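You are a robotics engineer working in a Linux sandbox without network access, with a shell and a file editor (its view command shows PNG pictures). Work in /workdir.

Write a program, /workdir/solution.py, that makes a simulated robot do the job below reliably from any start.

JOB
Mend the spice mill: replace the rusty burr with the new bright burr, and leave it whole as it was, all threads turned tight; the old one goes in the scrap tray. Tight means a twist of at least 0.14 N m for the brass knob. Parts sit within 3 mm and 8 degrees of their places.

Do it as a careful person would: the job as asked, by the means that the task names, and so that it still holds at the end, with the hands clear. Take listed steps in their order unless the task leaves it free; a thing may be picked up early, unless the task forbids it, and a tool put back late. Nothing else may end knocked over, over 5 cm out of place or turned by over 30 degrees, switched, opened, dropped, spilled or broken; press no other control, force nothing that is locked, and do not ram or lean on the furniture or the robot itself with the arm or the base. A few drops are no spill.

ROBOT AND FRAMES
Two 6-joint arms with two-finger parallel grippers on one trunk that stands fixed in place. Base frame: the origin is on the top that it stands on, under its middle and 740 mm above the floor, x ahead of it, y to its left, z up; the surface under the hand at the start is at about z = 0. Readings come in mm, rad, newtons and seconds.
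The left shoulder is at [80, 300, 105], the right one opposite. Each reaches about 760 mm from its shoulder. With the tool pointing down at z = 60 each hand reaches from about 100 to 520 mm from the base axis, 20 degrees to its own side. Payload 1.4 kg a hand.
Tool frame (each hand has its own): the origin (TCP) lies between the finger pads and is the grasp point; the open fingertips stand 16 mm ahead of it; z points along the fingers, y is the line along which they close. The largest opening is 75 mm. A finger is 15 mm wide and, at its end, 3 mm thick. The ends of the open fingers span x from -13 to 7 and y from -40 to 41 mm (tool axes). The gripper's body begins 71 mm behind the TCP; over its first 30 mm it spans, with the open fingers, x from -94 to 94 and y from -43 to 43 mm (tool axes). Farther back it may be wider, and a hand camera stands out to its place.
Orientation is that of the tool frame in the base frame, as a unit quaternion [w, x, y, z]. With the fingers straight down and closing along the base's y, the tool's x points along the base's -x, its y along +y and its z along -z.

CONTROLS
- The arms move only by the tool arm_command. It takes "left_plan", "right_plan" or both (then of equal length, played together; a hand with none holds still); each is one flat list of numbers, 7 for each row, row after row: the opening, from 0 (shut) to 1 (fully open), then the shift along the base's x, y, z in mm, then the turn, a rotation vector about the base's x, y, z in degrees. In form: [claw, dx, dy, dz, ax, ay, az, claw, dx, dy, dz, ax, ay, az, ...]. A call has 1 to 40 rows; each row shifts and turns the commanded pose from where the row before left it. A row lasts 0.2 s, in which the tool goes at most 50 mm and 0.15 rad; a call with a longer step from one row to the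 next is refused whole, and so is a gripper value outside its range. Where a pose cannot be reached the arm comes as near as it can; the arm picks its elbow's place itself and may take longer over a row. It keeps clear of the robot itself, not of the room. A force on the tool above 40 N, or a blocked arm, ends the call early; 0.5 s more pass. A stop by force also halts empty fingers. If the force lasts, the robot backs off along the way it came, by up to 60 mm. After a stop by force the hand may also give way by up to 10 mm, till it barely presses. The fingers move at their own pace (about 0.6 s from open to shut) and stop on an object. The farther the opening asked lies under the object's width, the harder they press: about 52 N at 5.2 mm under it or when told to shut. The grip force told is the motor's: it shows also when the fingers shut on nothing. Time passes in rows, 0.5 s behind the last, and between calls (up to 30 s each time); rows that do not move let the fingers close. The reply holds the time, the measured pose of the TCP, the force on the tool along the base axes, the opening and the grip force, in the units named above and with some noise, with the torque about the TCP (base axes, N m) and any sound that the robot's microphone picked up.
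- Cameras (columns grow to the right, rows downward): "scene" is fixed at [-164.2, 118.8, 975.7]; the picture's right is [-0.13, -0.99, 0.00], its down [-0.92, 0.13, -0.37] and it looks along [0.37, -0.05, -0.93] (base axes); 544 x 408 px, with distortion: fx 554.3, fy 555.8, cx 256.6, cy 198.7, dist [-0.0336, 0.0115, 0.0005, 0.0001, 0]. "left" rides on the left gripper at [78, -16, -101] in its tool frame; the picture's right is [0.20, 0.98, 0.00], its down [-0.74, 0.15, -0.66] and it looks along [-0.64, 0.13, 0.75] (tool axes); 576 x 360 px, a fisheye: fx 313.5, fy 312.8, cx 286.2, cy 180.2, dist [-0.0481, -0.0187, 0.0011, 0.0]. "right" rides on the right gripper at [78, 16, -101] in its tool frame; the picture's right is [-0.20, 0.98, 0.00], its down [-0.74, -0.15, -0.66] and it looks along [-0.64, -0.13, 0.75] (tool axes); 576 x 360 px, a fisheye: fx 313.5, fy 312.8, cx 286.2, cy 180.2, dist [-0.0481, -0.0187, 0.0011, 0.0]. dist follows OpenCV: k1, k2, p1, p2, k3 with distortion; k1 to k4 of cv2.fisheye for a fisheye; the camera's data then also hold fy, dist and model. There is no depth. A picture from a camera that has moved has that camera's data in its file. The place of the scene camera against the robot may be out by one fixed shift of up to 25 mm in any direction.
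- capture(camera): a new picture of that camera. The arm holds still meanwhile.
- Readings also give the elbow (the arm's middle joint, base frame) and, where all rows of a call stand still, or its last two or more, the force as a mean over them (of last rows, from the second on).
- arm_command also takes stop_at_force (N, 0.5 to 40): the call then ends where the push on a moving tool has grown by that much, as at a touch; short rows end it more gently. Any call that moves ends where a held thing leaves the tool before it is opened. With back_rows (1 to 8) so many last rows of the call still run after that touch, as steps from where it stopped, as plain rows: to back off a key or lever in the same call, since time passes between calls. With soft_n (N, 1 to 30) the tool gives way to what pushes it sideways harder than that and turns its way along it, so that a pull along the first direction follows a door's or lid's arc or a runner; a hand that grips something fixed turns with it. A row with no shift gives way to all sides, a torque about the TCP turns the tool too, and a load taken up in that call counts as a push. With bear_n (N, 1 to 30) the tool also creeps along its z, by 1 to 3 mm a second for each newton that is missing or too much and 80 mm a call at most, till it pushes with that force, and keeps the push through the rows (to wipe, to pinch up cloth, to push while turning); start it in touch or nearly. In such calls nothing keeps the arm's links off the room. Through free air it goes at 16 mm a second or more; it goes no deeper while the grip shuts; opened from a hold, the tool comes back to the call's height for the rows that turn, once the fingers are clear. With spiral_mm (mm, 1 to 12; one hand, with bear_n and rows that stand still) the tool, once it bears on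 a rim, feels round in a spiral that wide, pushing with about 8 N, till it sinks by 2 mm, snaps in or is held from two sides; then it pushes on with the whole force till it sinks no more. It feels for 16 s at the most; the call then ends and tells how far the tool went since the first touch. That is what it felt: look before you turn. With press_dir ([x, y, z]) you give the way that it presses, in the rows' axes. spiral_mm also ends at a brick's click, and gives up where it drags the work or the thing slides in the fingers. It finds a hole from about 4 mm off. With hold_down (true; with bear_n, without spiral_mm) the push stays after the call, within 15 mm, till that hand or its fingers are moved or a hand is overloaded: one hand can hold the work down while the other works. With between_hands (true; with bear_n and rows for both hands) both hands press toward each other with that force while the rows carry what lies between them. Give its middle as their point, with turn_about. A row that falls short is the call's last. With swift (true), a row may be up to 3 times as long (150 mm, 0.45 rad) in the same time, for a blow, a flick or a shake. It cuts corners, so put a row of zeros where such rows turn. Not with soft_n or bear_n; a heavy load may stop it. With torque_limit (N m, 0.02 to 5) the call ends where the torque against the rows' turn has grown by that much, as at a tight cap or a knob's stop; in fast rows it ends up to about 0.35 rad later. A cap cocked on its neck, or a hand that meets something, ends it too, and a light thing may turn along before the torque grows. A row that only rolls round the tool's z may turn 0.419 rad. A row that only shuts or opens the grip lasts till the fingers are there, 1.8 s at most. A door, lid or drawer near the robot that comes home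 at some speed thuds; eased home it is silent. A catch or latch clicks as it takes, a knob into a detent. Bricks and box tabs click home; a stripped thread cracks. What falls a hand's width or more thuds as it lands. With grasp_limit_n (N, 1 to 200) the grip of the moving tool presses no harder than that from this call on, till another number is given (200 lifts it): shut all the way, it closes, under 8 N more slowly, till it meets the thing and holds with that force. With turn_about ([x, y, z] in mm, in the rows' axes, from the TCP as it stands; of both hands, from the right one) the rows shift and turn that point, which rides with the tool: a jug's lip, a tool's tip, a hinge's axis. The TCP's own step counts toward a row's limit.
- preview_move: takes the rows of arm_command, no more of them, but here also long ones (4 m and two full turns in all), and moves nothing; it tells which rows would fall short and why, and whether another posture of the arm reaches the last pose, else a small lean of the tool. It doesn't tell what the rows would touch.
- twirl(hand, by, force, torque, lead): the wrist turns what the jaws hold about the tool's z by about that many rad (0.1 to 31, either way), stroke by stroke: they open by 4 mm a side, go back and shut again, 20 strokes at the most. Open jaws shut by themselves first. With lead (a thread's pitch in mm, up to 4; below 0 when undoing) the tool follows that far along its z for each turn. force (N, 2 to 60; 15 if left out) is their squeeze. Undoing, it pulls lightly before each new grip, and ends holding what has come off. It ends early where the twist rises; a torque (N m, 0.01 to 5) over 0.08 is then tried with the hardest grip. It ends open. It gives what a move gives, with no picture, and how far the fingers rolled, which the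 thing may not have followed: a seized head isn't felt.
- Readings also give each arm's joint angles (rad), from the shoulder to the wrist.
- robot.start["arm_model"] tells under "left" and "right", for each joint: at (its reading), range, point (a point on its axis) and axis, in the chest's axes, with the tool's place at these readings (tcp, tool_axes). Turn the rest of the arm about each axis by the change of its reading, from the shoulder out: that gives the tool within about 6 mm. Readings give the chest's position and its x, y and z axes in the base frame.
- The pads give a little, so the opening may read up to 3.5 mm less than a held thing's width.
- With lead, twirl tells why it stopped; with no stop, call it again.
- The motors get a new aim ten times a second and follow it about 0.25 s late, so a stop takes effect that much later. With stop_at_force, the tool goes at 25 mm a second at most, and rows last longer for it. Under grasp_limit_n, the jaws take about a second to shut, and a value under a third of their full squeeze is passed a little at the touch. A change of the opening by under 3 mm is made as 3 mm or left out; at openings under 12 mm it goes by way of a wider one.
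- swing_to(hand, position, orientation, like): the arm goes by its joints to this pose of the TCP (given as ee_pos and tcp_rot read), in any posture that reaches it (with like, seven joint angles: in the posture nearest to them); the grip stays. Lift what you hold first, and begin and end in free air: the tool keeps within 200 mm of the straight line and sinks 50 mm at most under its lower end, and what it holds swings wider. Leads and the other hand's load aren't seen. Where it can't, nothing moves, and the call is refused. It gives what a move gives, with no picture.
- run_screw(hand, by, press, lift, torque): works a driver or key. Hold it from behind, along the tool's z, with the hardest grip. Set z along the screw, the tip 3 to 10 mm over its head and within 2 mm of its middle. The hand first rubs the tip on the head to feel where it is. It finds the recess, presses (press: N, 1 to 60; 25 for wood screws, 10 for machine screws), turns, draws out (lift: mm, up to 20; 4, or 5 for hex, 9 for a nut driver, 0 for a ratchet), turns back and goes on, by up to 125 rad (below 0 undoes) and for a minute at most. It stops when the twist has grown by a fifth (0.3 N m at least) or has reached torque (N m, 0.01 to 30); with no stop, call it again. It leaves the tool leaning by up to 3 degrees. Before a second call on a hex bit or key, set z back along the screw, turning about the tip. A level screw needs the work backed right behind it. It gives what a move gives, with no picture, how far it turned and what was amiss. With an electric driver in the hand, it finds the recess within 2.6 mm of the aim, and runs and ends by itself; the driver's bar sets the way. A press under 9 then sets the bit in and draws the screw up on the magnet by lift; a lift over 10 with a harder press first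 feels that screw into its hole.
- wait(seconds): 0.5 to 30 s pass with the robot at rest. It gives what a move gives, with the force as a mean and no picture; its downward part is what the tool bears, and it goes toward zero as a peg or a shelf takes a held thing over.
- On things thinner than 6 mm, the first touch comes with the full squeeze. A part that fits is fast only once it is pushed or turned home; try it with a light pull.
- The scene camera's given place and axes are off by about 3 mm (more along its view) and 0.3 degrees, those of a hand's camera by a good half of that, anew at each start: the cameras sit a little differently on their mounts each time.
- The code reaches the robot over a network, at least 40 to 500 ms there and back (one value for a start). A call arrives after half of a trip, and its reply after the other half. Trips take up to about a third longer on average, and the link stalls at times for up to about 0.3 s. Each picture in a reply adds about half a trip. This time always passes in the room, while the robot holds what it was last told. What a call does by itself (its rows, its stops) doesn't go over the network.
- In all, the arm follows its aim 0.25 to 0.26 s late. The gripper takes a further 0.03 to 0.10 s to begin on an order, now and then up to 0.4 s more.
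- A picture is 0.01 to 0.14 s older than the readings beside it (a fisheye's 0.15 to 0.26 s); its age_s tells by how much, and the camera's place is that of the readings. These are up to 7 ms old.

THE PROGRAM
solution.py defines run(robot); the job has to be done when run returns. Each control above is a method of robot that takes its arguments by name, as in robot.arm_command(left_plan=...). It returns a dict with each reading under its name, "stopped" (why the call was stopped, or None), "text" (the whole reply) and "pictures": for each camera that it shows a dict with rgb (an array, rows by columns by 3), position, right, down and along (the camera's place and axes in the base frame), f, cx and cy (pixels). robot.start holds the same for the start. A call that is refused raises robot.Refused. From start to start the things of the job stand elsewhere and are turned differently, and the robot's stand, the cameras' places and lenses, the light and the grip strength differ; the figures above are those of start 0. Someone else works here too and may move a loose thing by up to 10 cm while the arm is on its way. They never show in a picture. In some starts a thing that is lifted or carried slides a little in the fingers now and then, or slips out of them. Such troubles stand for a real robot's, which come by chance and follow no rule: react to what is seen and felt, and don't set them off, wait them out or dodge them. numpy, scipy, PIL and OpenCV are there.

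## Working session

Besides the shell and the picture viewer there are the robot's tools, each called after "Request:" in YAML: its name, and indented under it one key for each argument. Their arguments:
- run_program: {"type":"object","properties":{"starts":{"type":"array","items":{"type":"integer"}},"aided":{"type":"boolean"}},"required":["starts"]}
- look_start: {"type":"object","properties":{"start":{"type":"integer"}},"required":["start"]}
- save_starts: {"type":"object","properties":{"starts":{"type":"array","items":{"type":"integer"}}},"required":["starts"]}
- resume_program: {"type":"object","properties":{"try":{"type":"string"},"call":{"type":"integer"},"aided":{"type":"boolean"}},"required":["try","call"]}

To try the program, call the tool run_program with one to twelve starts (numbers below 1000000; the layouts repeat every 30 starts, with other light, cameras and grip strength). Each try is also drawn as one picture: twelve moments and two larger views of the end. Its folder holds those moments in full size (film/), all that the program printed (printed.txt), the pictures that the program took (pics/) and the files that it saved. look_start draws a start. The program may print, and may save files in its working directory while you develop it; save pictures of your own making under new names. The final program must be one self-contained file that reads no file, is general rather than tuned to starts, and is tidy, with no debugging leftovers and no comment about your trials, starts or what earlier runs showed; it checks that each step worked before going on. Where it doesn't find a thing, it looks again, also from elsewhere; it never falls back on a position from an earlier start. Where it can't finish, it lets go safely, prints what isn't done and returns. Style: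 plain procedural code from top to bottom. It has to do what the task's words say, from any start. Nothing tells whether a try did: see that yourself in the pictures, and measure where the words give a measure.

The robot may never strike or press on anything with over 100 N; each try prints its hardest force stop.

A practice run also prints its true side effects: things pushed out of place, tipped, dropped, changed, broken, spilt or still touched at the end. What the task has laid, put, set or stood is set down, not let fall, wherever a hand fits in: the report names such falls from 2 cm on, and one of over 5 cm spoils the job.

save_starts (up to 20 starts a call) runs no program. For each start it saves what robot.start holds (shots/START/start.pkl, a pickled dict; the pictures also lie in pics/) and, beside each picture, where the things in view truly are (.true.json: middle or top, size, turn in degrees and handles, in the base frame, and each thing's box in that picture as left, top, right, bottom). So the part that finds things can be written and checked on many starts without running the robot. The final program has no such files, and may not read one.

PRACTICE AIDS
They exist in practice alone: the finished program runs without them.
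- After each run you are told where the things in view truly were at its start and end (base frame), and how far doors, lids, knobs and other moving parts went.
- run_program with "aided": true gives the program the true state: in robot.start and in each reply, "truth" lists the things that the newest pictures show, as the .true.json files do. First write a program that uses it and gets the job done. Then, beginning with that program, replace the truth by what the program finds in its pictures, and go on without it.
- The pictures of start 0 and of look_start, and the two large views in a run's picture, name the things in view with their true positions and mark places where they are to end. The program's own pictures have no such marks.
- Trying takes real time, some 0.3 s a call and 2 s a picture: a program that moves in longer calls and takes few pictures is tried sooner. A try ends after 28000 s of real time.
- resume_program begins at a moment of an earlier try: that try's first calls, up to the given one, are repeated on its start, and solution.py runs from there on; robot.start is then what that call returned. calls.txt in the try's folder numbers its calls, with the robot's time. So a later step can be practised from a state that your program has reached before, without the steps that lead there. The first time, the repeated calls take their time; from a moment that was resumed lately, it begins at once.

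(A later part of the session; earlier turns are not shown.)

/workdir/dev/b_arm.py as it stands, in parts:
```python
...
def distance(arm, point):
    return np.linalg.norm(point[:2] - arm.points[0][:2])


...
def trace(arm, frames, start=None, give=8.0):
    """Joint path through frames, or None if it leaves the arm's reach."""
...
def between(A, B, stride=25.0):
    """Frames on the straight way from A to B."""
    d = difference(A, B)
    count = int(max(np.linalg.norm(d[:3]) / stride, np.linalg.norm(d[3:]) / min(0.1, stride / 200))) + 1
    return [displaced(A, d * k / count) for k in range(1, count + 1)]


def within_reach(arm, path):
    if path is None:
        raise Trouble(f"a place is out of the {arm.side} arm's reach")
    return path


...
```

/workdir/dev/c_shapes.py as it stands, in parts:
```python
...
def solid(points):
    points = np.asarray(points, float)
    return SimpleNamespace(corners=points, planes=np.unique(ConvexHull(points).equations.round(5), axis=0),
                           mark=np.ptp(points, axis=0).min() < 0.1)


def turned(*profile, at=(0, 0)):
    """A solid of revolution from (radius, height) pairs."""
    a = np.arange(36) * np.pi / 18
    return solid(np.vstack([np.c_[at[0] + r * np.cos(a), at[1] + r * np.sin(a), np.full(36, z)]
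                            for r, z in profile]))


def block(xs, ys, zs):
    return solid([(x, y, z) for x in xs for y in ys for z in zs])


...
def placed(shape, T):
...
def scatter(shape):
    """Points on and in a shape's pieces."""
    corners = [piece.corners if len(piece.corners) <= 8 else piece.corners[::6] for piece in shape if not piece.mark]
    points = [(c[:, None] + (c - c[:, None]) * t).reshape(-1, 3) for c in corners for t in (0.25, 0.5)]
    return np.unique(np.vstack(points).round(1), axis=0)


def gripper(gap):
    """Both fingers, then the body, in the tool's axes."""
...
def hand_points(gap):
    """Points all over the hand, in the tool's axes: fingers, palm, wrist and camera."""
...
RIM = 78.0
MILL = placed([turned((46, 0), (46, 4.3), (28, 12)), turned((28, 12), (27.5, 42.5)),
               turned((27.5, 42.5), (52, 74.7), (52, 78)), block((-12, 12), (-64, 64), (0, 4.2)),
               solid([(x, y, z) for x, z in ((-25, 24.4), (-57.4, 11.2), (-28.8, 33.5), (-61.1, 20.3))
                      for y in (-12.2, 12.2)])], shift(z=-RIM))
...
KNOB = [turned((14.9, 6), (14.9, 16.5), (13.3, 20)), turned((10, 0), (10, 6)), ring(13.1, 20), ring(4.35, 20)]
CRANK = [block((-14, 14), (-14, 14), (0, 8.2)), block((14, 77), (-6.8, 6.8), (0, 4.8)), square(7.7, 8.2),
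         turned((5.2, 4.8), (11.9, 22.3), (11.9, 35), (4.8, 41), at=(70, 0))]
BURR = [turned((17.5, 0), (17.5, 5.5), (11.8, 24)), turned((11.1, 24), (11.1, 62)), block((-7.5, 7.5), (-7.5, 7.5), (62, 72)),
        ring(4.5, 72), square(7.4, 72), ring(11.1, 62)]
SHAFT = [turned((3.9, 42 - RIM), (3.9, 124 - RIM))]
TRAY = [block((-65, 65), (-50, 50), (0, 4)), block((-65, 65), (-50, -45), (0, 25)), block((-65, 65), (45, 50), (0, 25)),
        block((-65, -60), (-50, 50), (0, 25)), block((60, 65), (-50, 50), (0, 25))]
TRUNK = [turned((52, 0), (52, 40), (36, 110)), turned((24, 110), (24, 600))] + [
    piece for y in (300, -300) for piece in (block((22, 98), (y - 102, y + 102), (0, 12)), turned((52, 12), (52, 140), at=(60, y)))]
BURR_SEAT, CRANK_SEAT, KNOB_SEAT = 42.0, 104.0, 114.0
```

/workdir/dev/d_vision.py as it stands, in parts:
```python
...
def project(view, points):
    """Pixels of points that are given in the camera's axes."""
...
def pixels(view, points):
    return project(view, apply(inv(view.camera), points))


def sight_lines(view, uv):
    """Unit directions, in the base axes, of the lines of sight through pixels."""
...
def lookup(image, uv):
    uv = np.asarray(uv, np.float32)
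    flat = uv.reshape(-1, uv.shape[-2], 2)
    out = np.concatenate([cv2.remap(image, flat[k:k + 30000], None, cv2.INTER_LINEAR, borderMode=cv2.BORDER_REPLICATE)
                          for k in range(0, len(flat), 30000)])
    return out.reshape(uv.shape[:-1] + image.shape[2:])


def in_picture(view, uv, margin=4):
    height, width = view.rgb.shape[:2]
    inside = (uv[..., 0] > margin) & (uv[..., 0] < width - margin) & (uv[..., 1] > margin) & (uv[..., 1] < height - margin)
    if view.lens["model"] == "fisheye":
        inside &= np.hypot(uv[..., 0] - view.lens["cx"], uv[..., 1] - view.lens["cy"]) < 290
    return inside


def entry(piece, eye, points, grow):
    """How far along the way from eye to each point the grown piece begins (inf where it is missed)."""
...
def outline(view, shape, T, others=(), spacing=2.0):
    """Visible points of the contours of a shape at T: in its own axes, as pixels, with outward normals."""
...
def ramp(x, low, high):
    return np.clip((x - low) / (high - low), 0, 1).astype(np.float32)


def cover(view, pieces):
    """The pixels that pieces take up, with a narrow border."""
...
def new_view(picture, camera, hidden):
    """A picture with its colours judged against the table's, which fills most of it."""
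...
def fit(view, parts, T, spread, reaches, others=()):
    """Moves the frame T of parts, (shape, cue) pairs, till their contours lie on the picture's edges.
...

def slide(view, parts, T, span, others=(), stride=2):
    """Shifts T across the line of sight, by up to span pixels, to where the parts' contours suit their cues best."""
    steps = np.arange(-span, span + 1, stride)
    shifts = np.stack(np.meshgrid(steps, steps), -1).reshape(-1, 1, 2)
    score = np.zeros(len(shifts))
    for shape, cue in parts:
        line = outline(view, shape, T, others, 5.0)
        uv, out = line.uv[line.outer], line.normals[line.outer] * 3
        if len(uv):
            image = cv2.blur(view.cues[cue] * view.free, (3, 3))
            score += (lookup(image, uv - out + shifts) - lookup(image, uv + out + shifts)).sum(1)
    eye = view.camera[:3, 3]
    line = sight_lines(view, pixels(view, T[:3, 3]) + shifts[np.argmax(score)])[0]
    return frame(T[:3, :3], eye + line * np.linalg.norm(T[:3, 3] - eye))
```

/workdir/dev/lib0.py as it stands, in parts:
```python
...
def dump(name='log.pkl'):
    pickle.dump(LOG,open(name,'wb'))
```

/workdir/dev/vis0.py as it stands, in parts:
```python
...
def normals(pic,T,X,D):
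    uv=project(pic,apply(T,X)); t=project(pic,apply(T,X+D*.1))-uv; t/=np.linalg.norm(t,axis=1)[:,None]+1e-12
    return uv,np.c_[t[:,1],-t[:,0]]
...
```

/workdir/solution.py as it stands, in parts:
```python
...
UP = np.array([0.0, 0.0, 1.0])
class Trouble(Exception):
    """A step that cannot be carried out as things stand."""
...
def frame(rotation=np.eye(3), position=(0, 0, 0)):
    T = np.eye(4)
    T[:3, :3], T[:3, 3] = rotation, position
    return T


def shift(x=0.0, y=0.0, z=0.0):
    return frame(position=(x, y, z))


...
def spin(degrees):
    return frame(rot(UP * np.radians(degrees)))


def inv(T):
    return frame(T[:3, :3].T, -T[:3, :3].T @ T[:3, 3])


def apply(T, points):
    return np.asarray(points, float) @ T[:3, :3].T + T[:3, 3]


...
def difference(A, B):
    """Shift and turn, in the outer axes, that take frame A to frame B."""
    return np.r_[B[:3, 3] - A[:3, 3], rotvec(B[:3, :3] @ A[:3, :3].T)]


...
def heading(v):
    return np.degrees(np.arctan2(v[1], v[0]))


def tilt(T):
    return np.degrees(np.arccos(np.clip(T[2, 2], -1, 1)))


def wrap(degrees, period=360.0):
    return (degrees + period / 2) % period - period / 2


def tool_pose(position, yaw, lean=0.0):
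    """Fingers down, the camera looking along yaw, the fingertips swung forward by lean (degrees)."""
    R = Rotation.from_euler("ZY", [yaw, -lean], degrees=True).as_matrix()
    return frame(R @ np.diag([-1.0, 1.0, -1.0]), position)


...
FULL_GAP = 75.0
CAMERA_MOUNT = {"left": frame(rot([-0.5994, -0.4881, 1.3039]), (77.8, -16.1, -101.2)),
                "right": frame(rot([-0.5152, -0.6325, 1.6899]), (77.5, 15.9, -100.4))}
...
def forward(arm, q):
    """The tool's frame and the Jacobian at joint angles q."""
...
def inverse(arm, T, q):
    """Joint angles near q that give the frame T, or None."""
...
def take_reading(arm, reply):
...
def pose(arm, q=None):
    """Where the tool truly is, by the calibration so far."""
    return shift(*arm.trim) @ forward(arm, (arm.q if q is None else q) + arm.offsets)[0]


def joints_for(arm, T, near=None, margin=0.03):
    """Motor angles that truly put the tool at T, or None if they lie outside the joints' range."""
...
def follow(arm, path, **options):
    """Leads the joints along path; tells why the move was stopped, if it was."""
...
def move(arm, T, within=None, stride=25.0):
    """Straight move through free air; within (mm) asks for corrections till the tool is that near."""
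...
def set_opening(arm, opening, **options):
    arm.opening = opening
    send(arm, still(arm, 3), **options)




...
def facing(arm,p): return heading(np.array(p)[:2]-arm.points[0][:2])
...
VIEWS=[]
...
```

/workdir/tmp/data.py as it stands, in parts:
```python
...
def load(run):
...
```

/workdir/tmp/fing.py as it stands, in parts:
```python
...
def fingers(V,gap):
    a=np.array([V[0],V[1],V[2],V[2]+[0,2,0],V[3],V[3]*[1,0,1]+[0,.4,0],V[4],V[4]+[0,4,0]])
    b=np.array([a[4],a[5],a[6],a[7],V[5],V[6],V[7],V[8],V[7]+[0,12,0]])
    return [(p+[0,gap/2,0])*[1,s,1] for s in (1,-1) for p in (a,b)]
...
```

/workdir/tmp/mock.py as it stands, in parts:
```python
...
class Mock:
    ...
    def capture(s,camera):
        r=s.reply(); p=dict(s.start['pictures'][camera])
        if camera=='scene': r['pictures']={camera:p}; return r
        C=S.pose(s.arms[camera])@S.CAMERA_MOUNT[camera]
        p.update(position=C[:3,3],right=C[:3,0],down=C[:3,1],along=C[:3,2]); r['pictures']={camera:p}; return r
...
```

```bash
cd /workdir; python3 - <<'E'
s=open('dev/d_vision.py').read()
a=s.index('def slide(')
s=s[:a]+'''def slide(view, parts, T, span, others=()):
    """Shifts T across the line of sight, by up to span pixels, to where the parts' contours suit their cues best."""
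    steps = np.arange(-span, span + 1, 2)
    shifts = np.stack(np.meshgrid(steps, steps), -1).reshape(-1, 1, 2)
    score = -1e-3 * np.linalg.norm(shifts[:, 0], axis=1)
    for shape, cue in parts:
        line = outline(view, shape, T, others, 5.0)
        uv, out = line.uv[line.outer], line.normals[line.outer] * 3
        if cue and len(uv):
            image = cv2.blur(view.cues[cue] * view.free, (3, 3))
            score += (lookup(image, uv - out + shifts) - lookup(image, uv + out + shifts)).sum(1)
    eye = view.camera[:3, 3]
    line = sight_lines(view, pixels(view, T[:3, 3]) + shifts[np.argmax(score)])[0]
    return frame(T[:3, :3], eye + line * np.linalg.norm(T[:3, 3] - eye)), score.max()


'''
open('dev/d_vision.py','w').write(s)
s=open('dev/c_shapes.py').read()
s=s.replace('''BURR_SEAT, CRANK_SEAT, KNOB_SEAT = 42.0, 104.0, 114.0
''','''BURR_SEAT, CRANK_SEAT, KNOB_SEAT, SHAFT_TIP, TRAY_FLOOR = 42.0, 104.0, 114.0, 124.0, 4.0


def new_thing(name, parts, grips, seat):
    """parts: (shape, colour cue) pairs; grips: (point, width, whether it is round about z) for the fingers."""
    shape = [piece for part in parts for piece in part[0]]
    return SimpleNamespace(name=name, parts=parts, shape=shape, points=scatter(shape), grips=grips, seat=seat,
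                           T=None, mounted=False, last_seen=None, in_hand=None, width=None)


def new_things():
    burr_grips = [((0, 0, 48), 22, True), ((0, 0, 57), 22, True)]
    return SimpleNamespace(
        knob=new_thing("knob", [(KNOB, "brass")], [((0, 0, 12), 30, True)], KNOB_SEAT),
        crank=new_thing("crank", [(CRANK[:3], "black"), (CRANK[3:], "wood")], [((0, 0, 4), 28, False)], CRANK_SEAT),
        rusty=new_thing("rusty burr", [(BURR, "rust")], burr_grips, BURR_SEAT),
        bright=new_thing("bright burr", [(BURR, None)], burr_grips, BURR_SEAT))
''')
open('dev/c_shapes.py','w').write(s)
E
git init -q . 2>/dev/null; rm dev/e_calib.py
cat > dev/e_plan.py <<'E'
# ---------------------------------------------------------------- keeping clear

REST = np.radians([-25.0, -36.0, 112.0, 80.0, 90.0, 0.0])
TRAVEL_MARGIN = 16.0


def on_mill(job, z, yaw=0.0):
    """A frame on the mill's axis at height z."""
    return shift(*job.mill[:2, 3], z) @ spin(yaw)


def standing_about(job, but=()):
    """The pieces of all known things that are not in a hand."""
    held = [arm.load for arm in job.arms]
    pieces = [] if job.tray is None else placed(TRAY, job.tray)
    for thing in vars(job.things).values():
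        if thing.T is not None and not any(thing is other for other in [*but, *held]):
            pieces += placed(thing.shape, thing.T)
    return pieces


def obstacles(job, but=(), mill=True):
    """What the hand must not touch. It also keeps to the near side of the work, where the leaflet does not stand."""
    pieces = standing_about(job, but) + TRUNK
    if job.mill is None:
        pieces.append(block((0, 500), (-400, 400), (0, 130)))
    elif mill:
        pieces += placed(MILL + SHAFT, job.mill)
    frames = [job.mill, job.tray] + [thing.T for thing in vars(job.things).values()]
    far = max([250] + [T[0, 3] for T in frames if T is not None]) + 80
    pieces.append(solid([(x, y, z) for x, z in ((far, 0), (far + 180, 500), (1000, 0), (1000, 500)) for y in (-900, 900)]))
    return bundle(pieces)


def bundle(pieces):
    planes = [piece.planes for piece in pieces if not piece.mark]
    return np.vstack(planes).astype(np.float32), np.cumsum([0] + [len(p) for p in planes[:-1]])


def clearance(scene, points):
    planes, firsts = scene
    return np.maximum.reduceat(planes[:, :3] @ points.T.astype(np.float32) + planes[:, 3:], firsts).min()


def moving_points(arm):
    points = hand_points(arm.opening if arm.load is None else arm.gap)
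    return points if arm.load is None else np.vstack([points, apply(arm.load.in_hand, arm.load.points)])


def route(job, arm, goal):
    """A joint path to the angles goal: up as far as needed, across and down; None if there is no free one."""
    scene, points = obstacles(job), moving_points(arm)

    def column(q, height):
        T = pose(arm, q)
        rise = height - T[2, 3]
        return [q] + ((trace(arm, between(T, shift(z=rise) @ T), q, give=60) or []) if rise > 5 else [])

    def free(q, margin):
        moved = apply(pose(arm, q), points)
        return min(clearance(scene, moved), moved[:, 2].min()) > margin

    for height in (0, 80, 120, 160, 195, 230, 270):
        up, down = column(arm.q, height), column(goal, height)[::-1]
        count = int(np.abs(down[0] - up[-1]).max() / 0.09) + 1
        across = [up[-1] + (down[0] - up[-1]) * k / count for k in range(count + 1)]
        if all(free(q, TRAVEL_MARGIN) for q in across[::2] + across[1::2]):
            return up[1:] + across + down
    return None


def travel(job, arm, goal):
    """Takes the arm to the joint angles goal, once the other arm has made room."""
    for other in job.arms:
        if other is not arm and not other.resting:
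            rest(job, other)
    lead_to(job, arm, goal)


def lead_to(job, arm, goal):
    arm.resting = False
    if follow(arm, within_reach(arm, route(job, arm, goal))):
        raise Trouble(f"the {arm.side} arm was stopped on its way")


def rest(job, arm):
    lead_to(job, arm, REST)
    arm.resting = True


def go(job, arm, T, within=None, give=8.0):
    travel(job, arm, within_reach(arm, joints_for(arm, T, give=give)))
    if within:
        move(arm, T, within, give=give)


# ---------------------------------------------------------------- choosing grasps and places

def grasps(thing, leans):
    """Tool frames that take the thing with level jaws, each with its lean and the thing's width there."""
    T, floor = thing.T, apply(thing.T, thing.points)[:, 2].min()
    tips = np.array([[x, 0, 16] for x in (-5, 7)])
    for point, width, is_round in thing.grips:
        if is_round:
            yaws = np.arange(0, 360, 15) if abs(T[2, 2]) > 0.95 else heading(T[:3, 2]) + np.array([0, 180])
        else:
            yaws = heading(T[:3, 1]) + np.array([90, -90]) if abs(T[2, 1]) < 0.25 else []
        for yaw in yaws:
            for lean in leans:
                G = tool_pose(apply(T, point), yaw, lean)
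                yield G @ shift(z=min(0, (floor + 0.5 - apply(G, tips)[:, 2].min()) / G[2, 2])), lean, width


def backed(G):
    """Where the hand waits before it takes a thing at G, and after it has let go of it."""
    return G @ shift(z=-55)


def awkwardness(arm, G):
    """How far a tool frame is from the arm's easiest ones."""
    turn = wrap(heading(np.cross(G[:3, 1], UP)) - facing(arm, G[:3, 3]))
    return (turn / 70) ** 2 + ((distance(arm, G[:3, 3]) - 240) / 150) ** 2


def hand_room(arm, scene, G, opening):
    """How far the open hand stays from everything at G and behind it; negative if it cannot get there."""
    if joints_for(arm, G) is None or joints_for(arm, backed(G), give=12) is None:
        return -1.0
    points = hand_points(opening)
    if apply(G, points[points[:, 2] < -20])[:, 2].min() < 6:
        return -1.0
    return min(clearance(scene, apply(T, points)) for T in (G, G @ shift(z=-28), backed(G)))


def choose_grasp(job, thing, leans, serves, arms=None):
    """The best arm and tool frame for taking the thing, such that serves(arm, in_hand) holds."""
    scene = obstacles(job, but=[thing] + mounted(job) * thing.mounted, mill=not thing.mounted)
    itself = bundle(placed(thing.shape, thing.T))
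    options = [(awkwardness(arm, G) + abs(lean - leans[0]) / 25 + 0.02 * G[2, 3], arm, G, width)
               for arm in arms or job.arms for G, lean, width in grasps(thing, leans)]
    best = None
    for cost, arm, G, width in sorted(options, key=lambda option: option[0]):
        if best and cost > best.cost:
            break
        room = hand_room(arm, scene, G, width + 20)
        cost += max(0, 22 - room) / 4
        if room > 2 and (best is None or cost < best.cost) and \
                clearance(itself, apply(G, hand_points(width + 20))) > 1 and serves(arm, inv(G) @ thing.T):
            best = SimpleNamespace(cost=cost, arm=arm, in_hand=inv(G) @ thing.T, width=width)
    return best


def mounted(job):
    return [thing for thing in vars(job.things).values() if thing.mounted]


def can_lift(job, arm, in_hand, yaw, low, high):
    """Whether the arm can move a thing, held like this, along the mill's axis."""
    return all(joints_for(arm, on_mill(job, z, yaw) @ inv(in_hand)) is not None for z in (high, low))


def choose_place(job, arm, thing, in_hand, spots, attitude=np.eye(4)):
    """The best frame for setting a held thing down on one of spots, (cost, point) pairs, or None."""
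    scene, options = obstacles(job, but=[thing]), []
    lowest = apply(attitude, thing.points)[:, 2].min()
    yaw = heading(np.cross((attitude @ inv(in_hand))[:3, 1], UP))
    for cost, spot in spots:
        for turn in range(-90, 91, 30):
            T = shift(*spot - lowest * UP) @ spin(facing(arm, spot) + turn - yaw) @ attitude
            options.append((cost + awkwardness(arm, T @ inv(in_hand)), T))
    best = (np.inf, None)
    for cost, T in sorted(options, key=lambda option: option[0])[:250]:
        if cost > best[0]:
            break
        room = hand_room(arm, scene, T @ inv(in_hand), 50)
        if T[2, 3] + lowest < 1:
            room = min(room, clearance(scene, apply(T, thing.points)) - 20)
        cost += max(0, 25 - room) / 4
        if room > 4 and cost < best[0]:
            best = (cost, T)
    return best[1]


def free_spots(job, arm, thing, near):
    """Places on the table where a thing is out of the way, cheapest where they are close to near."""
    scene = obstacles(job, but=[thing])
    loose = [other.T[:2, 3] for other in vars(job.things).values()
             if other is not thing and other.T is not None and not other.mounted]
    spots = []
    for x in range(100, 340, 20):
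        for y in range(-400, 401, 20):
            spot = np.array([x, y, 0.0])
            if 150 < distance(arm, spot) < 360 and clearance(scene, spot + [[0, 0, 10], [0, 0, 70]]) > 60:
                crowding = sum(max(0, 150 - np.linalg.norm(spot[:2] - other)) for other in loose)
                spots.append((np.linalg.norm(spot[:2] - near[:2]) / 100 + crowding / 30, spot))
    return spots


E
cat > dev/f_find.py <<'E'
# ---------------------------------------------------------------- looking, and learning where the hands truly are

AREA = ((-20, 440), (-380, 440))


def look(arm):
    picture = arm.robot.capture(camera=arm.side)["pictures"][arm.side]
    axes = Rotation.from_matrix(np.array([picture["right"], picture["down"], picture["along"]]).T).as_matrix()
    arm.q = inverse(arm, frame(axes, picture["position"]) @ inv(CAMERA_MOUNT[arm.side]), arm.q)[0]
    view = new_view(picture, pose(arm) @ arm.mount, placed(gripper(arm.gap), pose(arm)))
    view.arm, view.q, view.tool = arm, arm.q, pose(arm)
    return view


def renew(view):
    """Brings a picture's place up to date with the calibration."""
    tool = pose(view.arm, view.q)
    view.hidden = placed(view.hidden, tool @ inv(view.tool))
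    view.tool, view.camera = tool, tool @ view.arm.mount


def wake(arm):
    """Draws the hand back from where it starts and finds, from the outline of its fingers, how its camera sits."""
    base = arm.points[0]
    move(arm, tool_pose((base[0] + 190, base[1], 160), 0, 5), give=20)
    for turn in (-40, -10, -70):
        move(arm, tool_pose((base[0] + 170, base[1], 175), turn * np.sign(base[1]), 8), give=20)
        view = look(arm)
        bare = SimpleNamespace(**{**vars(view), "hidden": view.hidden[4:]})
        found = fit(bare, [(gripper(arm.gap)[:4], "black")], view.tool, (2.5, 2.5, 2.5, 0.1, 0.1, 0.1), (14, 10, 7, 4, 2, 2))
        if found.support > 0.5:
            arm.mount = inv(found.T) @ view.camera
            break
    arm.open_view = view
    arm.lookouts = []
    for radius in range(140, 400, 50):
        for height, lean in ((105, 0), (150, 0), (200, 15), (250, 30), (315, 45)):
            q = joints_for(arm, tool_pose((base[0] + radius, base[1], height), 0, lean))
            if q is not None:
                arm.lookouts += [np.r_[swing, q[1:5], roll] for swing in np.radians(range(-30, 121, 10))
                                 for roll in np.radians(range(-110, 111, 22))]
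    arm.cameras = np.array([pose(arm, q) @ arm.mount for q in arm.lookouts])


def prospects(arm, cameras, points, near, far):
    """How well each camera frame would show each point: clear of the fingers, steeply and from close by."""
    offsets = points - cameras[:, None, :3, 3]
    seen, length = offsets @ cameras[:, :3, :3], np.linalg.norm(offsets, axis=2)
    clear = cv2.erode(arm.open_view.free.astype(np.uint8), np.ones((25, 25)), borderValue=0)
    uv = project(arm.open_view, seen)
    shown = lookup(clear, uv) * in_picture(arm.open_view, uv) * (seen[..., 2] > 0.5 * length)
    return shown * ramp(length, far, near) * ramp(-offsets[..., 2] / length, 0.3, 1.0)


def look_at(job, points, near, far, arms=None, weights=1.0, unlike=()):
    """Takes the picture that shows most of points, from another side than the views unlike.

    Gives it together with how well it shows each point.
    """
    points, options = np.reshape(points, (-1, 3)), []
    blocking = [] if job.mill is None else [turned((45, 0), (52, RIM), at=job.mill[:2, 3])]
    for arm in arms or [arm for arm in job.arms if arm.load is None]:
        quality = prospects(arm, arm.cameras, points, near, far)
        effort = np.abs(np.array(arm.lookouts) - arm.q).max(1) + 2 * arm.resting
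        liking = 1 - 0.04 * effort
        for view in unlike:
            liking *= 0.3 + 0.7 * ramp(np.linalg.norm(arm.cameras[:, :3, 3] - view.camera[:3, 3], axis=1), 0, 120)
        for k in np.argsort(-(quality * weights).sum(1) * liking)[:200]:
            for piece in blocking:
                quality[k] *= entry(piece, arm.cameras[k, :3, 3], points, 3.0) > job.sees_into
            options.append(((quality[k] * weights).sum() * liking[k], arm, arm.lookouts[k], quality[k]))
    scene, hand = obstacles(job), hand_points(FULL_GAP)
    for score, arm, q, quality in sorted(options, key=lambda option: -option[0]):
        if score > 0 and clearance(scene, apply(pose(arm, q), hand)) > TRAVEL_MARGIN + 6 and route(job, arm, q):
            travel(job, arm, q)
            if arm.opening < FULL_GAP:
                set_opening(arm, FULL_GAP)
            return look(arm), quality
    raise Trouble("there is no place to look from")


def table_grid(z, step):
    x, y = np.meshgrid(np.arange(*AREA[0], step), np.arange(*AREA[1], step))
    return np.dstack([x, y, np.full(x.shape, z)])


def level_map(view, z, step, known=(), reach=480):
    """The level z over the table as a grid: its points, their pixels, and which of them the picture shows."""
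    points = table_grid(z, step)
    seen = apply(inv(view.camera), points)
    uv, length = project(view, seen), np.linalg.norm(seen, axis=2)
    free = lookup((view.free & ~cover(view, known)).astype(np.float32), uv) > 0.99
    return points, uv, free & in_picture(view, uv) & (seen[..., 2] > 0.4 * length) & (length < reach)


def moved(image, dx, dy):
    return np.roll(image, (-round(dy), -round(dx)), (0, 1))


def peak(score):
    return np.unravel_index(np.argmax(score), score.shape)


def calibrate(job):
    """Fits the joints' offsets and the mill's place to all sightings of the mill."""
    def misfit(x):
        mill = shift(x[0], x[1], RIM) @ spin(x[2])
        offsets = {arm.side: np.radians(x[3 + 6 * k:9 + 6 * k]) for k, arm in enumerate(job.arms)}
        return np.concatenate([x[3:] / 1.5] + [weight @ difference(mill, forward(arm, q + offsets[arm.side])[0] @ seen)
                                               for arm, q, seen, weight in job.sightings])

    first = np.r_[job.mill[:2, 3], heading(job.mill[:3, 0]), np.degrees(np.concatenate([arm.offsets for arm in job.arms]))]
    x = least_squares(misfit, first, method="lm").x
    mill = shift(x[0], x[1], RIM) @ spin(x[2])
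    for thing in mounted(job):
        thing.T = mill @ inv(job.mill) @ thing.T
    job.mill = mill
    for k, arm in enumerate(job.arms):
        arm.offsets = np.radians(x[3 + 6 * k:9 + 6 * k])


def sight_mill(job, view, span=16):
    """Fits the mill into a picture and improves the calibration by it; tells whether it was seen well."""
    arm, knob = view.arm, job.things.knob
    with_knob = knob.mounted and abs(knob.T[2, 3] - KNOB_SEAT) < 0.1 and arm.load is None
    parts = [(MILL, "red")] + [(placed(KNOB[:1], shift(z=KNOB_SEAT - RIM)), "brass")] * with_knob
    T = slide(view, parts, job.mill, span)[0]
    others = placed(standing_about(job, [knob] * with_knob), T @ inv(job.mill))
    if arm.load:
        others += placed(arm.load.shape, view.tool @ arm.load.in_hand)
    found = fit(view, parts, T, (15, 15, 15, 3, 3, 5), (min(span * 0.6, 16), 8, 6, 4, 2, 2), others)
    if found.support < 0.55 or found.count < 90:
        return False
    noise = 4 * np.linalg.inv(found.information) + np.diag(np.r_[[0.8] * 3, np.radians([0.3, 0.3, 0.6])] ** 2)
    seen = inv(view.tool) @ found.T
    job.sightings.append((arm, view.q, seen, np.linalg.inv(np.linalg.cholesky(noise))))
    calibrate(job)
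    top, arm.trim = (0, 0, KNOB_SEAT - RIM), np.zeros(3)
    arm.trim = apply(job.mill, top) - apply(pose(arm, view.q) @ seen, top)
    renew(view)
    return True


# ---------------------------------------------------------------- finding things

def best_turn(views, parts, frames):
    """Of frames, the one in which the parts' contours suit the pictures best."""
    return max(frames, key=lambda T: sum(slide(view, parts, T, 6, view.hidden)[1] for view in views))


def find_mill(job):
    """The mill is where all pictures agree that something red stands; the leaflet's drawings do not agree."""
    cells = table_grid(50, 40).reshape(-1, 3)
    weights, views, votes = np.exp(-((cells[:, 0] - 200) / 150) ** 2 - (cells[:, 1] / 200) ** 2), [], 0
    for count in range(8):
        job.mill = None
        view = look_at(job, cells, 500, 800, [job.arms[count // 2 % 2]], weights, views)[0]
        points, uv, shown = level_map(view, 50, 4, reach=700)
        votes += cv2.blur(shown * (lookup(view.cues["red"], uv) - 0.3), (17, 17))
        views.append(view)
        if count >= 3 and votes.max() > 0.8:
            job.mill = shift(*points[peak(votes)][:2], RIM)
            turns = [job.mill @ spin(yaw) for yaw in range(0, 360, 15)]
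            job.mill = max(turns, key=lambda T: sum(slide(view, [(MILL, "red")], T, 30, view.hidden)[1] for view in views))
            if sum(sight_mill(job, view, 36) for view in views) >= 2:
                return views
            job.sightings = []
    raise Trouble("the mill cannot be found")


def study_mill(job):
    """Looks at the mill from close by with both hands, and notes how its parts sit."""
    things, views = job.things, []
    things.knob.T, things.rusty.T = on_mill(job, KNOB_SEAT), on_mill(job, BURR_SEAT)
    things.knob.mounted = things.rusty.mounted = True
    around = [apply(on_mill(job, z, yaw), (r, 0, 0)) for z, r in ((0, 50), (RIM, 52), (140, 75)) for yaw in range(0, 360, 45)]
    job.unknown = [turned((85, 100), (85, 146), at=job.mill[:2, 3])]
    for arm in sorted(job.arms, key=lambda arm: arm.resting):
        for _ in range(3):
            views.append(look_at(job, around, 260, 520, [arm], unlike=views)[0])
            sight_mill(job, views[-1], 30)
    for view in views:
        view.arm.trim = np.zeros(3)
        renew(view)
    T = best_turn(views, things.crank.parts, [on_mill(job, CRANK_SEAT, yaw) for yaw in range(0, 360, 6)])
    turns = [fit(view, things.crank.parts, T, (4, 4, 4, 1, 1, 6), (8, 4, 2, 2), standing_about(job)) for view in views]
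    turns = [wrap(heading(found.T[:3, 0]) - heading(T[:3, 0])) for found in turns if found.support > 0.5]
    if len(turns) < 2:
        raise Trouble("the crank cannot be seen on the mill")
    job.crank_yaw = heading(T[:3, 0]) + np.median(turns)
    things.crank.T, things.crank.mounted, job.unknown = on_mill(job, CRANK_SEAT, job.crank_yaw), True, []
    things.rusty.T = on_mill(job, BURR_SEAT, job.crank_yaw)
    return views


def spot_tray(job, view):
    """The tray's frame, from its bright rim, or None."""
    known = placed(MILL, job.mill) + TRUNK + [piece for thing in mounted(job) for piece in placed(thing.shape, thing.T)]
    points, uv, shown = level_map(view, 24, 2, known)
    light = lookup(view.light, uv)
    gx, gy = (cv2.Sobel(light, cv2.CV_32F, *order, scale=1 / 8) for order in ((1, 0), (0, 1)))
    grey = ramp(lookup(view.yellow, uv), 0.0, -0.05) * ramp(light, 0.35, 0.2) * ramp(light, -1.0, -0.8)
    grey = 0.6 + 0.4 * ramp(cv2.blur(grey * ramp(lookup(view.red, uv), 0.1, 0.05) * shown, (41, 41)), 0.1, 0.5)
    best, tray = 0.55, None
    for yaw in range(0, 180, 4):
        score = grey
        for quarter in range(4):
            out, half = ((30.5, 20), (23, 28))[quarter % 2]
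            ax, ay = spin(yaw + 90 * quarter)[:2, 0]
            across, along = gx * ax + gy * ay, np.abs(gy * ax - gx * ay)
            edge = cv2.dilate(ramp(across - along, 0.01, 0.07) * shown, np.ones((3, 3)))
            line = np.mean([moved(edge, ax * out - ay * t, ay * out + ax * t) for t in np.linspace(-half, half, 13)], axis=0)
            score = score * (line + 0.1) ** 0.25
        if score.max() > best:
            best, tray = score.max(), shift(*points[peak(score)][:2]) @ spin(yaw)
    return tray


def spot_bore(job, view):
    """The frame of an upright bright burr, from the dark bore in its light top, or None."""
    points, uv, shown = level_map(view, 72, 1, TRUNK, 420)
    light = lookup(view.light, uv)
    rim = np.min([moved(light, 6.2 * np.cos(a), 6.2 * np.sin(a)) for a in np.arange(12) * np.pi / 6], axis=0)
    tint = cv2.blur(lookup(np.maximum(view.red, np.abs(view.yellow)), uv), (13, 13))
    score = (np.minimum(rim, 0.3) - cv2.blur(light, (5, 5))) * (tint < 0.2) * (rim > -0.45) * shown
    return shift(*points[peak(score)][:2]) if score.max() > 0.5 else None


def search(job, name, spot, z, size, around=None, views=()):
    """Looks over the table, from around on, till spot finds something that a second, closer look bears out."""
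    cells = table_grid(z, 30).reshape(-1, 3)
    around = job.mill[:3, 3] if around is None else around
    weights = 1 / (1 + (np.linalg.norm(cells[:, :2] - around[:2], axis=1) / 110) ** 4)
    views, tried = list(views), []
    for _ in range(14 + len(views)):
        if views:
            view = views.pop()
            renew(view)
        else:
            view, quality = look_at(job, cells, 330, 470, weights=weights, unlike=tried[-2:])
            weights = weights * (1 - 0.9 * np.minimum(1.5 * quality, 1))
            tried.append(view)
        first = spot(job, view)
        if first is not None:
            patch = first[:3, 3] * (1, 1, 0) + [(x, y, z) for x in (-size, 0, size) for y in (-size, 0, size)]
            closer = look_at(job, patch, 200 + size, 500, unlike=[view])[0]
            second = spot(job, closer)
            if second is not None and np.linalg.norm(second[:2, 3] - first[:2, 3]) < 35:
                return second, closer
    raise Trouble(f"the {name} cannot be found")


def find_tray(job, views=()):
    around = None if job.tray is None else job.tray[:3, 3]
    job.tray = search(job, "scrap tray", spot_tray, 24, 65, around, views)[0]


def square_yaw(view, T, others=()):
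    """Fits a burr's top into a picture, however its square is turned."""
    tries = [fit(view, [(BURR, None)], T @ spin(yaw), (3, 3, 2, 0.5, 0.5, 12), (4, 2, 2), others) for yaw in range(0, 90, 15)]
    return max(tries, key=lambda found: found.support)


def find(job, thing, views=()):
    """Looks for a loose thing and notes where it is."""
    thing.T = None
    T, view = search(job, thing.name, spot_bore, 72, 25, thing.last_seen, views)
    found = square_yaw(view, T, placed(MILL, job.mill))
    thing.T = shift(*found.T[:2, 3]) @ spin(heading(found.T[:3, 0]))


E
python3 - <<'E'
s=open('/workdir/dev/e_plan.py').read()
s=s.replace('''    pieces = standing_about(job, but) + TRUNK
    if job.mill is None:
        pieces.append(block((0, 500), (-400, 400), (0, 130)))
    elif mill:
''','''    pieces = standing_about(job, but) + TRUNK + job.unknown
    if mill and job.mill is not None:
''')
open('/workdir/dev/e_plan.py','w').write(s)
s=open('/workdir/dev/f_find.py').read()
s=s.replace("> job.sees_into","> 0.97").replace('''    job.unknown = [turned((85, 100), (85, 146), at=job.mill[:2, 3])]
''','''    job.unknown = [turned((85, 100), (85, 146), at=job.mill[:2, 3]), UNSEEN]
''').replace('''on_mill(job, CRANK_SEAT, job.crank_yaw), True, []''','''on_mill(job, CRANK_SEAT, job.crank_yaw), True, [UNSEEN]''').replace('''AREA = ((-20, 440), (-380, 440))
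''','''AREA = ((-20, 440), (-380, 440))
UNSEEN = block(*AREA, (0, 72))
''').replace('''    for count in range(8):
        job.mill = None''','''    job.unknown = [block(*AREA, (0, 140))]
    for count in range(8):
        job.mill = None''')
open('/workdir/dev/f_find.py','w').write(s)
E
cat > dev/harness.py <<'E'
# ---- development harness
import pickle, time, traceback
np.set_printoptions(suppress=True, linewidth=200, precision=2)
LOG=[]; DBG=open('dbg.txt','w'); VIEWS=[]; STATE={}; TAP=None; JOB=None
def dbg(*a): print(*a,file=DBG); DBG.flush()
class Tap:
    def __init__(s,robot): s._r=robot; s.start=robot.start; s.Refused=robot.Refused; s.n=0; s.truth={}; s.t=0; s._t(robot.start)
    def _t(s,r):
        s.t=r.get('time_s',s.t)
        for t in r.get('truth') or []:
            if 'centre' in t: s.truth[t['name']]=t
    def __getattr__(s,name):
        f=getattr(s._r,name)
        def g(**kw):
            r=f(**kw); s.n+=1; s._t(r); LOG.append((name,kw,{k:v for k,v in r.items() if k!='pictures'}))
            if r.get('stopped'): dbg(f'   #{s.n} STOP',r['stopped'][:110])
            return r
        return g
def ang(T):
    a=Rotation.from_matrix(T[:3,:3]@np.diag([-1.,1,-1])).as_euler('ZYX',degrees=True); return np.round([a[0],-a[1],a[2]],1)
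def fmt(x):
    if isinstance(x,np.ndarray) and x.shape==(4,4): return f"<{x[0,3]:.1f} {x[1,3]:.1f} {x[2,3]:.1f} y{heading(x[:3,0]):.1f} t{tilt(x):.1f}>"
    if isinstance(x,SimpleNamespace):
        if hasattr(x,'support'): return f"fit{fmt(x.T)} s{x.support:.2f} n{x.count}"
        if hasattr(x,'lens'): return f"view{getattr(x,'n','')}"
        if hasattr(x,'cost'): return f"{x.arm.side} cost {x.cost:.1f} H{fmt(x.in_hand)}"
        return getattr(x,'name',None) or getattr(x,'side','')
    if isinstance(x,(float,np.floating)): return f"{x:.2f}"
    if isinstance(x,(tuple,list)): return '('+' '.join(fmt(i) for i in x[:4])+')'
    if isinstance(x,np.ndarray): return str(x) if x.size<7 else ''
    return getattr(x,'__name__',str(x))
def truth(name):
    t=[v for k,v in TAP.truth.items() if name.split()[0] in k and name.split()[-1] in k]
    return f"TRUE {t[0]['centre']} y{t[0]['yaw']} t{t[0]['tilt']}" if t else ''
DEPTH=[0]
def traced(name,enter=False):
    f=globals().get(name)
    if f is None: return
    def g(*a,**k):
        head=f"{name}({' '.join(fmt(x) for x in a if fmt(x))[:70]})"
        if enter: dbg(' '*DEPTH[0]+f"#{TAP.n} t{TAP.t:.0f} > {head}")
        DEPTH[0]+=1
        try: r=f(*a,**k)
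        except Trouble as e: dbg(' '*DEPTH[0]+f"#{TAP.n} {name} TROUBLE {e}"); raise
        finally: DEPTH[0]-=1
        th=[x for x in a if isinstance(x,SimpleNamespace) and hasattr(x,'grips')]
        if not enter or r is not None: dbg(' '*DEPTH[0]+f"#{TAP.n} {head if not enter else '< '+name} = {fmt(r)}",truth(th[0].name) if th else '')
        return r
    globals()[name]=g
_look=look
def look(arm):
    v=_look(arm); v.n=len(VIEWS)
    VIEWS.append(dict(tag=f'#{TAP.n}',side=arm.side,pic=v.lens,tool=v.tool,q=v.q,mount=arm.mount,gap=arm.gap,truth=dict(TAP.truth),state=snapshot())); return v
def snapshot():
    if JOB is None: return None
    return dict(arms=[{k:(v.name if k=='load' and v else v) for k,v in vars(a).items() if k not in('robot','reply','open_view','lookouts','cameras')} for a in JOB.arms],
        things={n:{k:v for k,v in vars(t).items() if k in('T','mounted','last_seen','in_hand','width')} for n,t in vars(JOB.things).items()},
        job={k:v for k,v in vars(JOB).items() if k not in('robot','arms','things','sightings')},sightings=[(s[0].side,*s[1:]) for s in JOB.sightings])
def restore(robot,run,call=None,view=None):
    V=pickle.load(open(f'/workdir/runs/{run}/views.pkl','rb')); st=V[view]['state'] if call is None else pickle.load(open(f'/workdir/runs/{run}/state.pkl','rb'))[call]
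    start=pickle.load(open(f'/workdir/runs/{run}/log.pkl','rb'))[0]
    job=new_job(SimpleNamespace(start=start)); vars(job).update(st['job'])
    for n,t in st['things'].items(): vars(getattr(job.things,n)).update(t)
    for a,d in zip(job.arms,st['arms']):
        vars(a).update(d); a.robot=robot; a.load=next((t for t in vars(job.things).values() if t.name==d['load']),None)
        w=[v for v in V if v['side']==a.side][0]; a.open_view=new_view(w['pic'],w['tool']@w['mount'],placed(gripper(w['gap']),w['tool']))
        if call is not None: plan_lookouts(a); take_reading(a,robot.start)
    job.sightings=[(job.arms[s[0]=='right'],*s[1:]) for s in st['sightings']]
    return job
def checkpoint(tag): STATE[TAP.n]=snapshot(); dbg(f'== {tag} at call {TAP.n}')
_new_job=new_job
def new_job(robot):
    global JOB; JOB=_new_job(robot); return JOB
for _n in 'find_mill study_mill find_tray find pick set_down unscrew_knob take_off_crank scrap_rusty_burr fit_burr fit_crank fit_knob start_thread tighten stand_up fetch make_safe inspect'.split(): traced(_n,True)
for _n in 'sight_mill spot_tray spot_bore spot_thing square_yaw choose_grasp choose_place relocate in_hand_look foot lower seen_on_mill'.split(): traced(_n)
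_attempt=globals().get('attempt')
def attempt(job,step,*a): checkpoint(step.__name__); return _attempt(job,step,*a)
_run=globals().get('run')
def run(robot):
    global TAP; TAP=Tap(robot)
    try: (globals().get('main') or _run)(TAP)
    except Exception: dbg(traceback.format_exc()); print(traceback.format_exc()[-200:])
    finally:
        dbg('END',TAP.n,TAP.t,'cpu',time.process_time())
        pickle.dump((robot.start,LOG),open('log.pkl','wb')); pickle.dump(VIEWS,open('views.pkl','wb')); pickle.dump(STATE,open('state.pkl','wb'))
def overlay(view,items,sc=1.5):
    im=cv2.resize((255*(view.rgb[:,:,::-1]/255)**.7).astype(np.uint8),None,fx=sc,fy=sc,interpolation=cv2.INTER_CUBIC)
    for shape,T in items:
        for p in outline(view,shape,T,view.hidden,3).uv: cv2.circle(im,tuple(((p+.5)*sc).astype(int)),1,(0,255,0),-1)
    return im
E
python3 - <<'E'
s=open('/workdir/dev/f_find.py').read()
s=s.replace('''    arm.open_view = view
    arm.lookouts = []
''','''    arm.open_view = view
    plan_lookouts(arm)


def plan_lookouts(arm):
    """Lists postures to look from, with their cameras' frames."""
    base, arm.lookouts = arm.points[0], []
''')
open('/workdir/dev/f_find.py','w').write(s)
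E
cat > mk.sh <<'E'
#!/bin/sh
cat dev/[a-h]_*.py dev/harness.py $1 > solution.py
E
```

```text
(no output)
```

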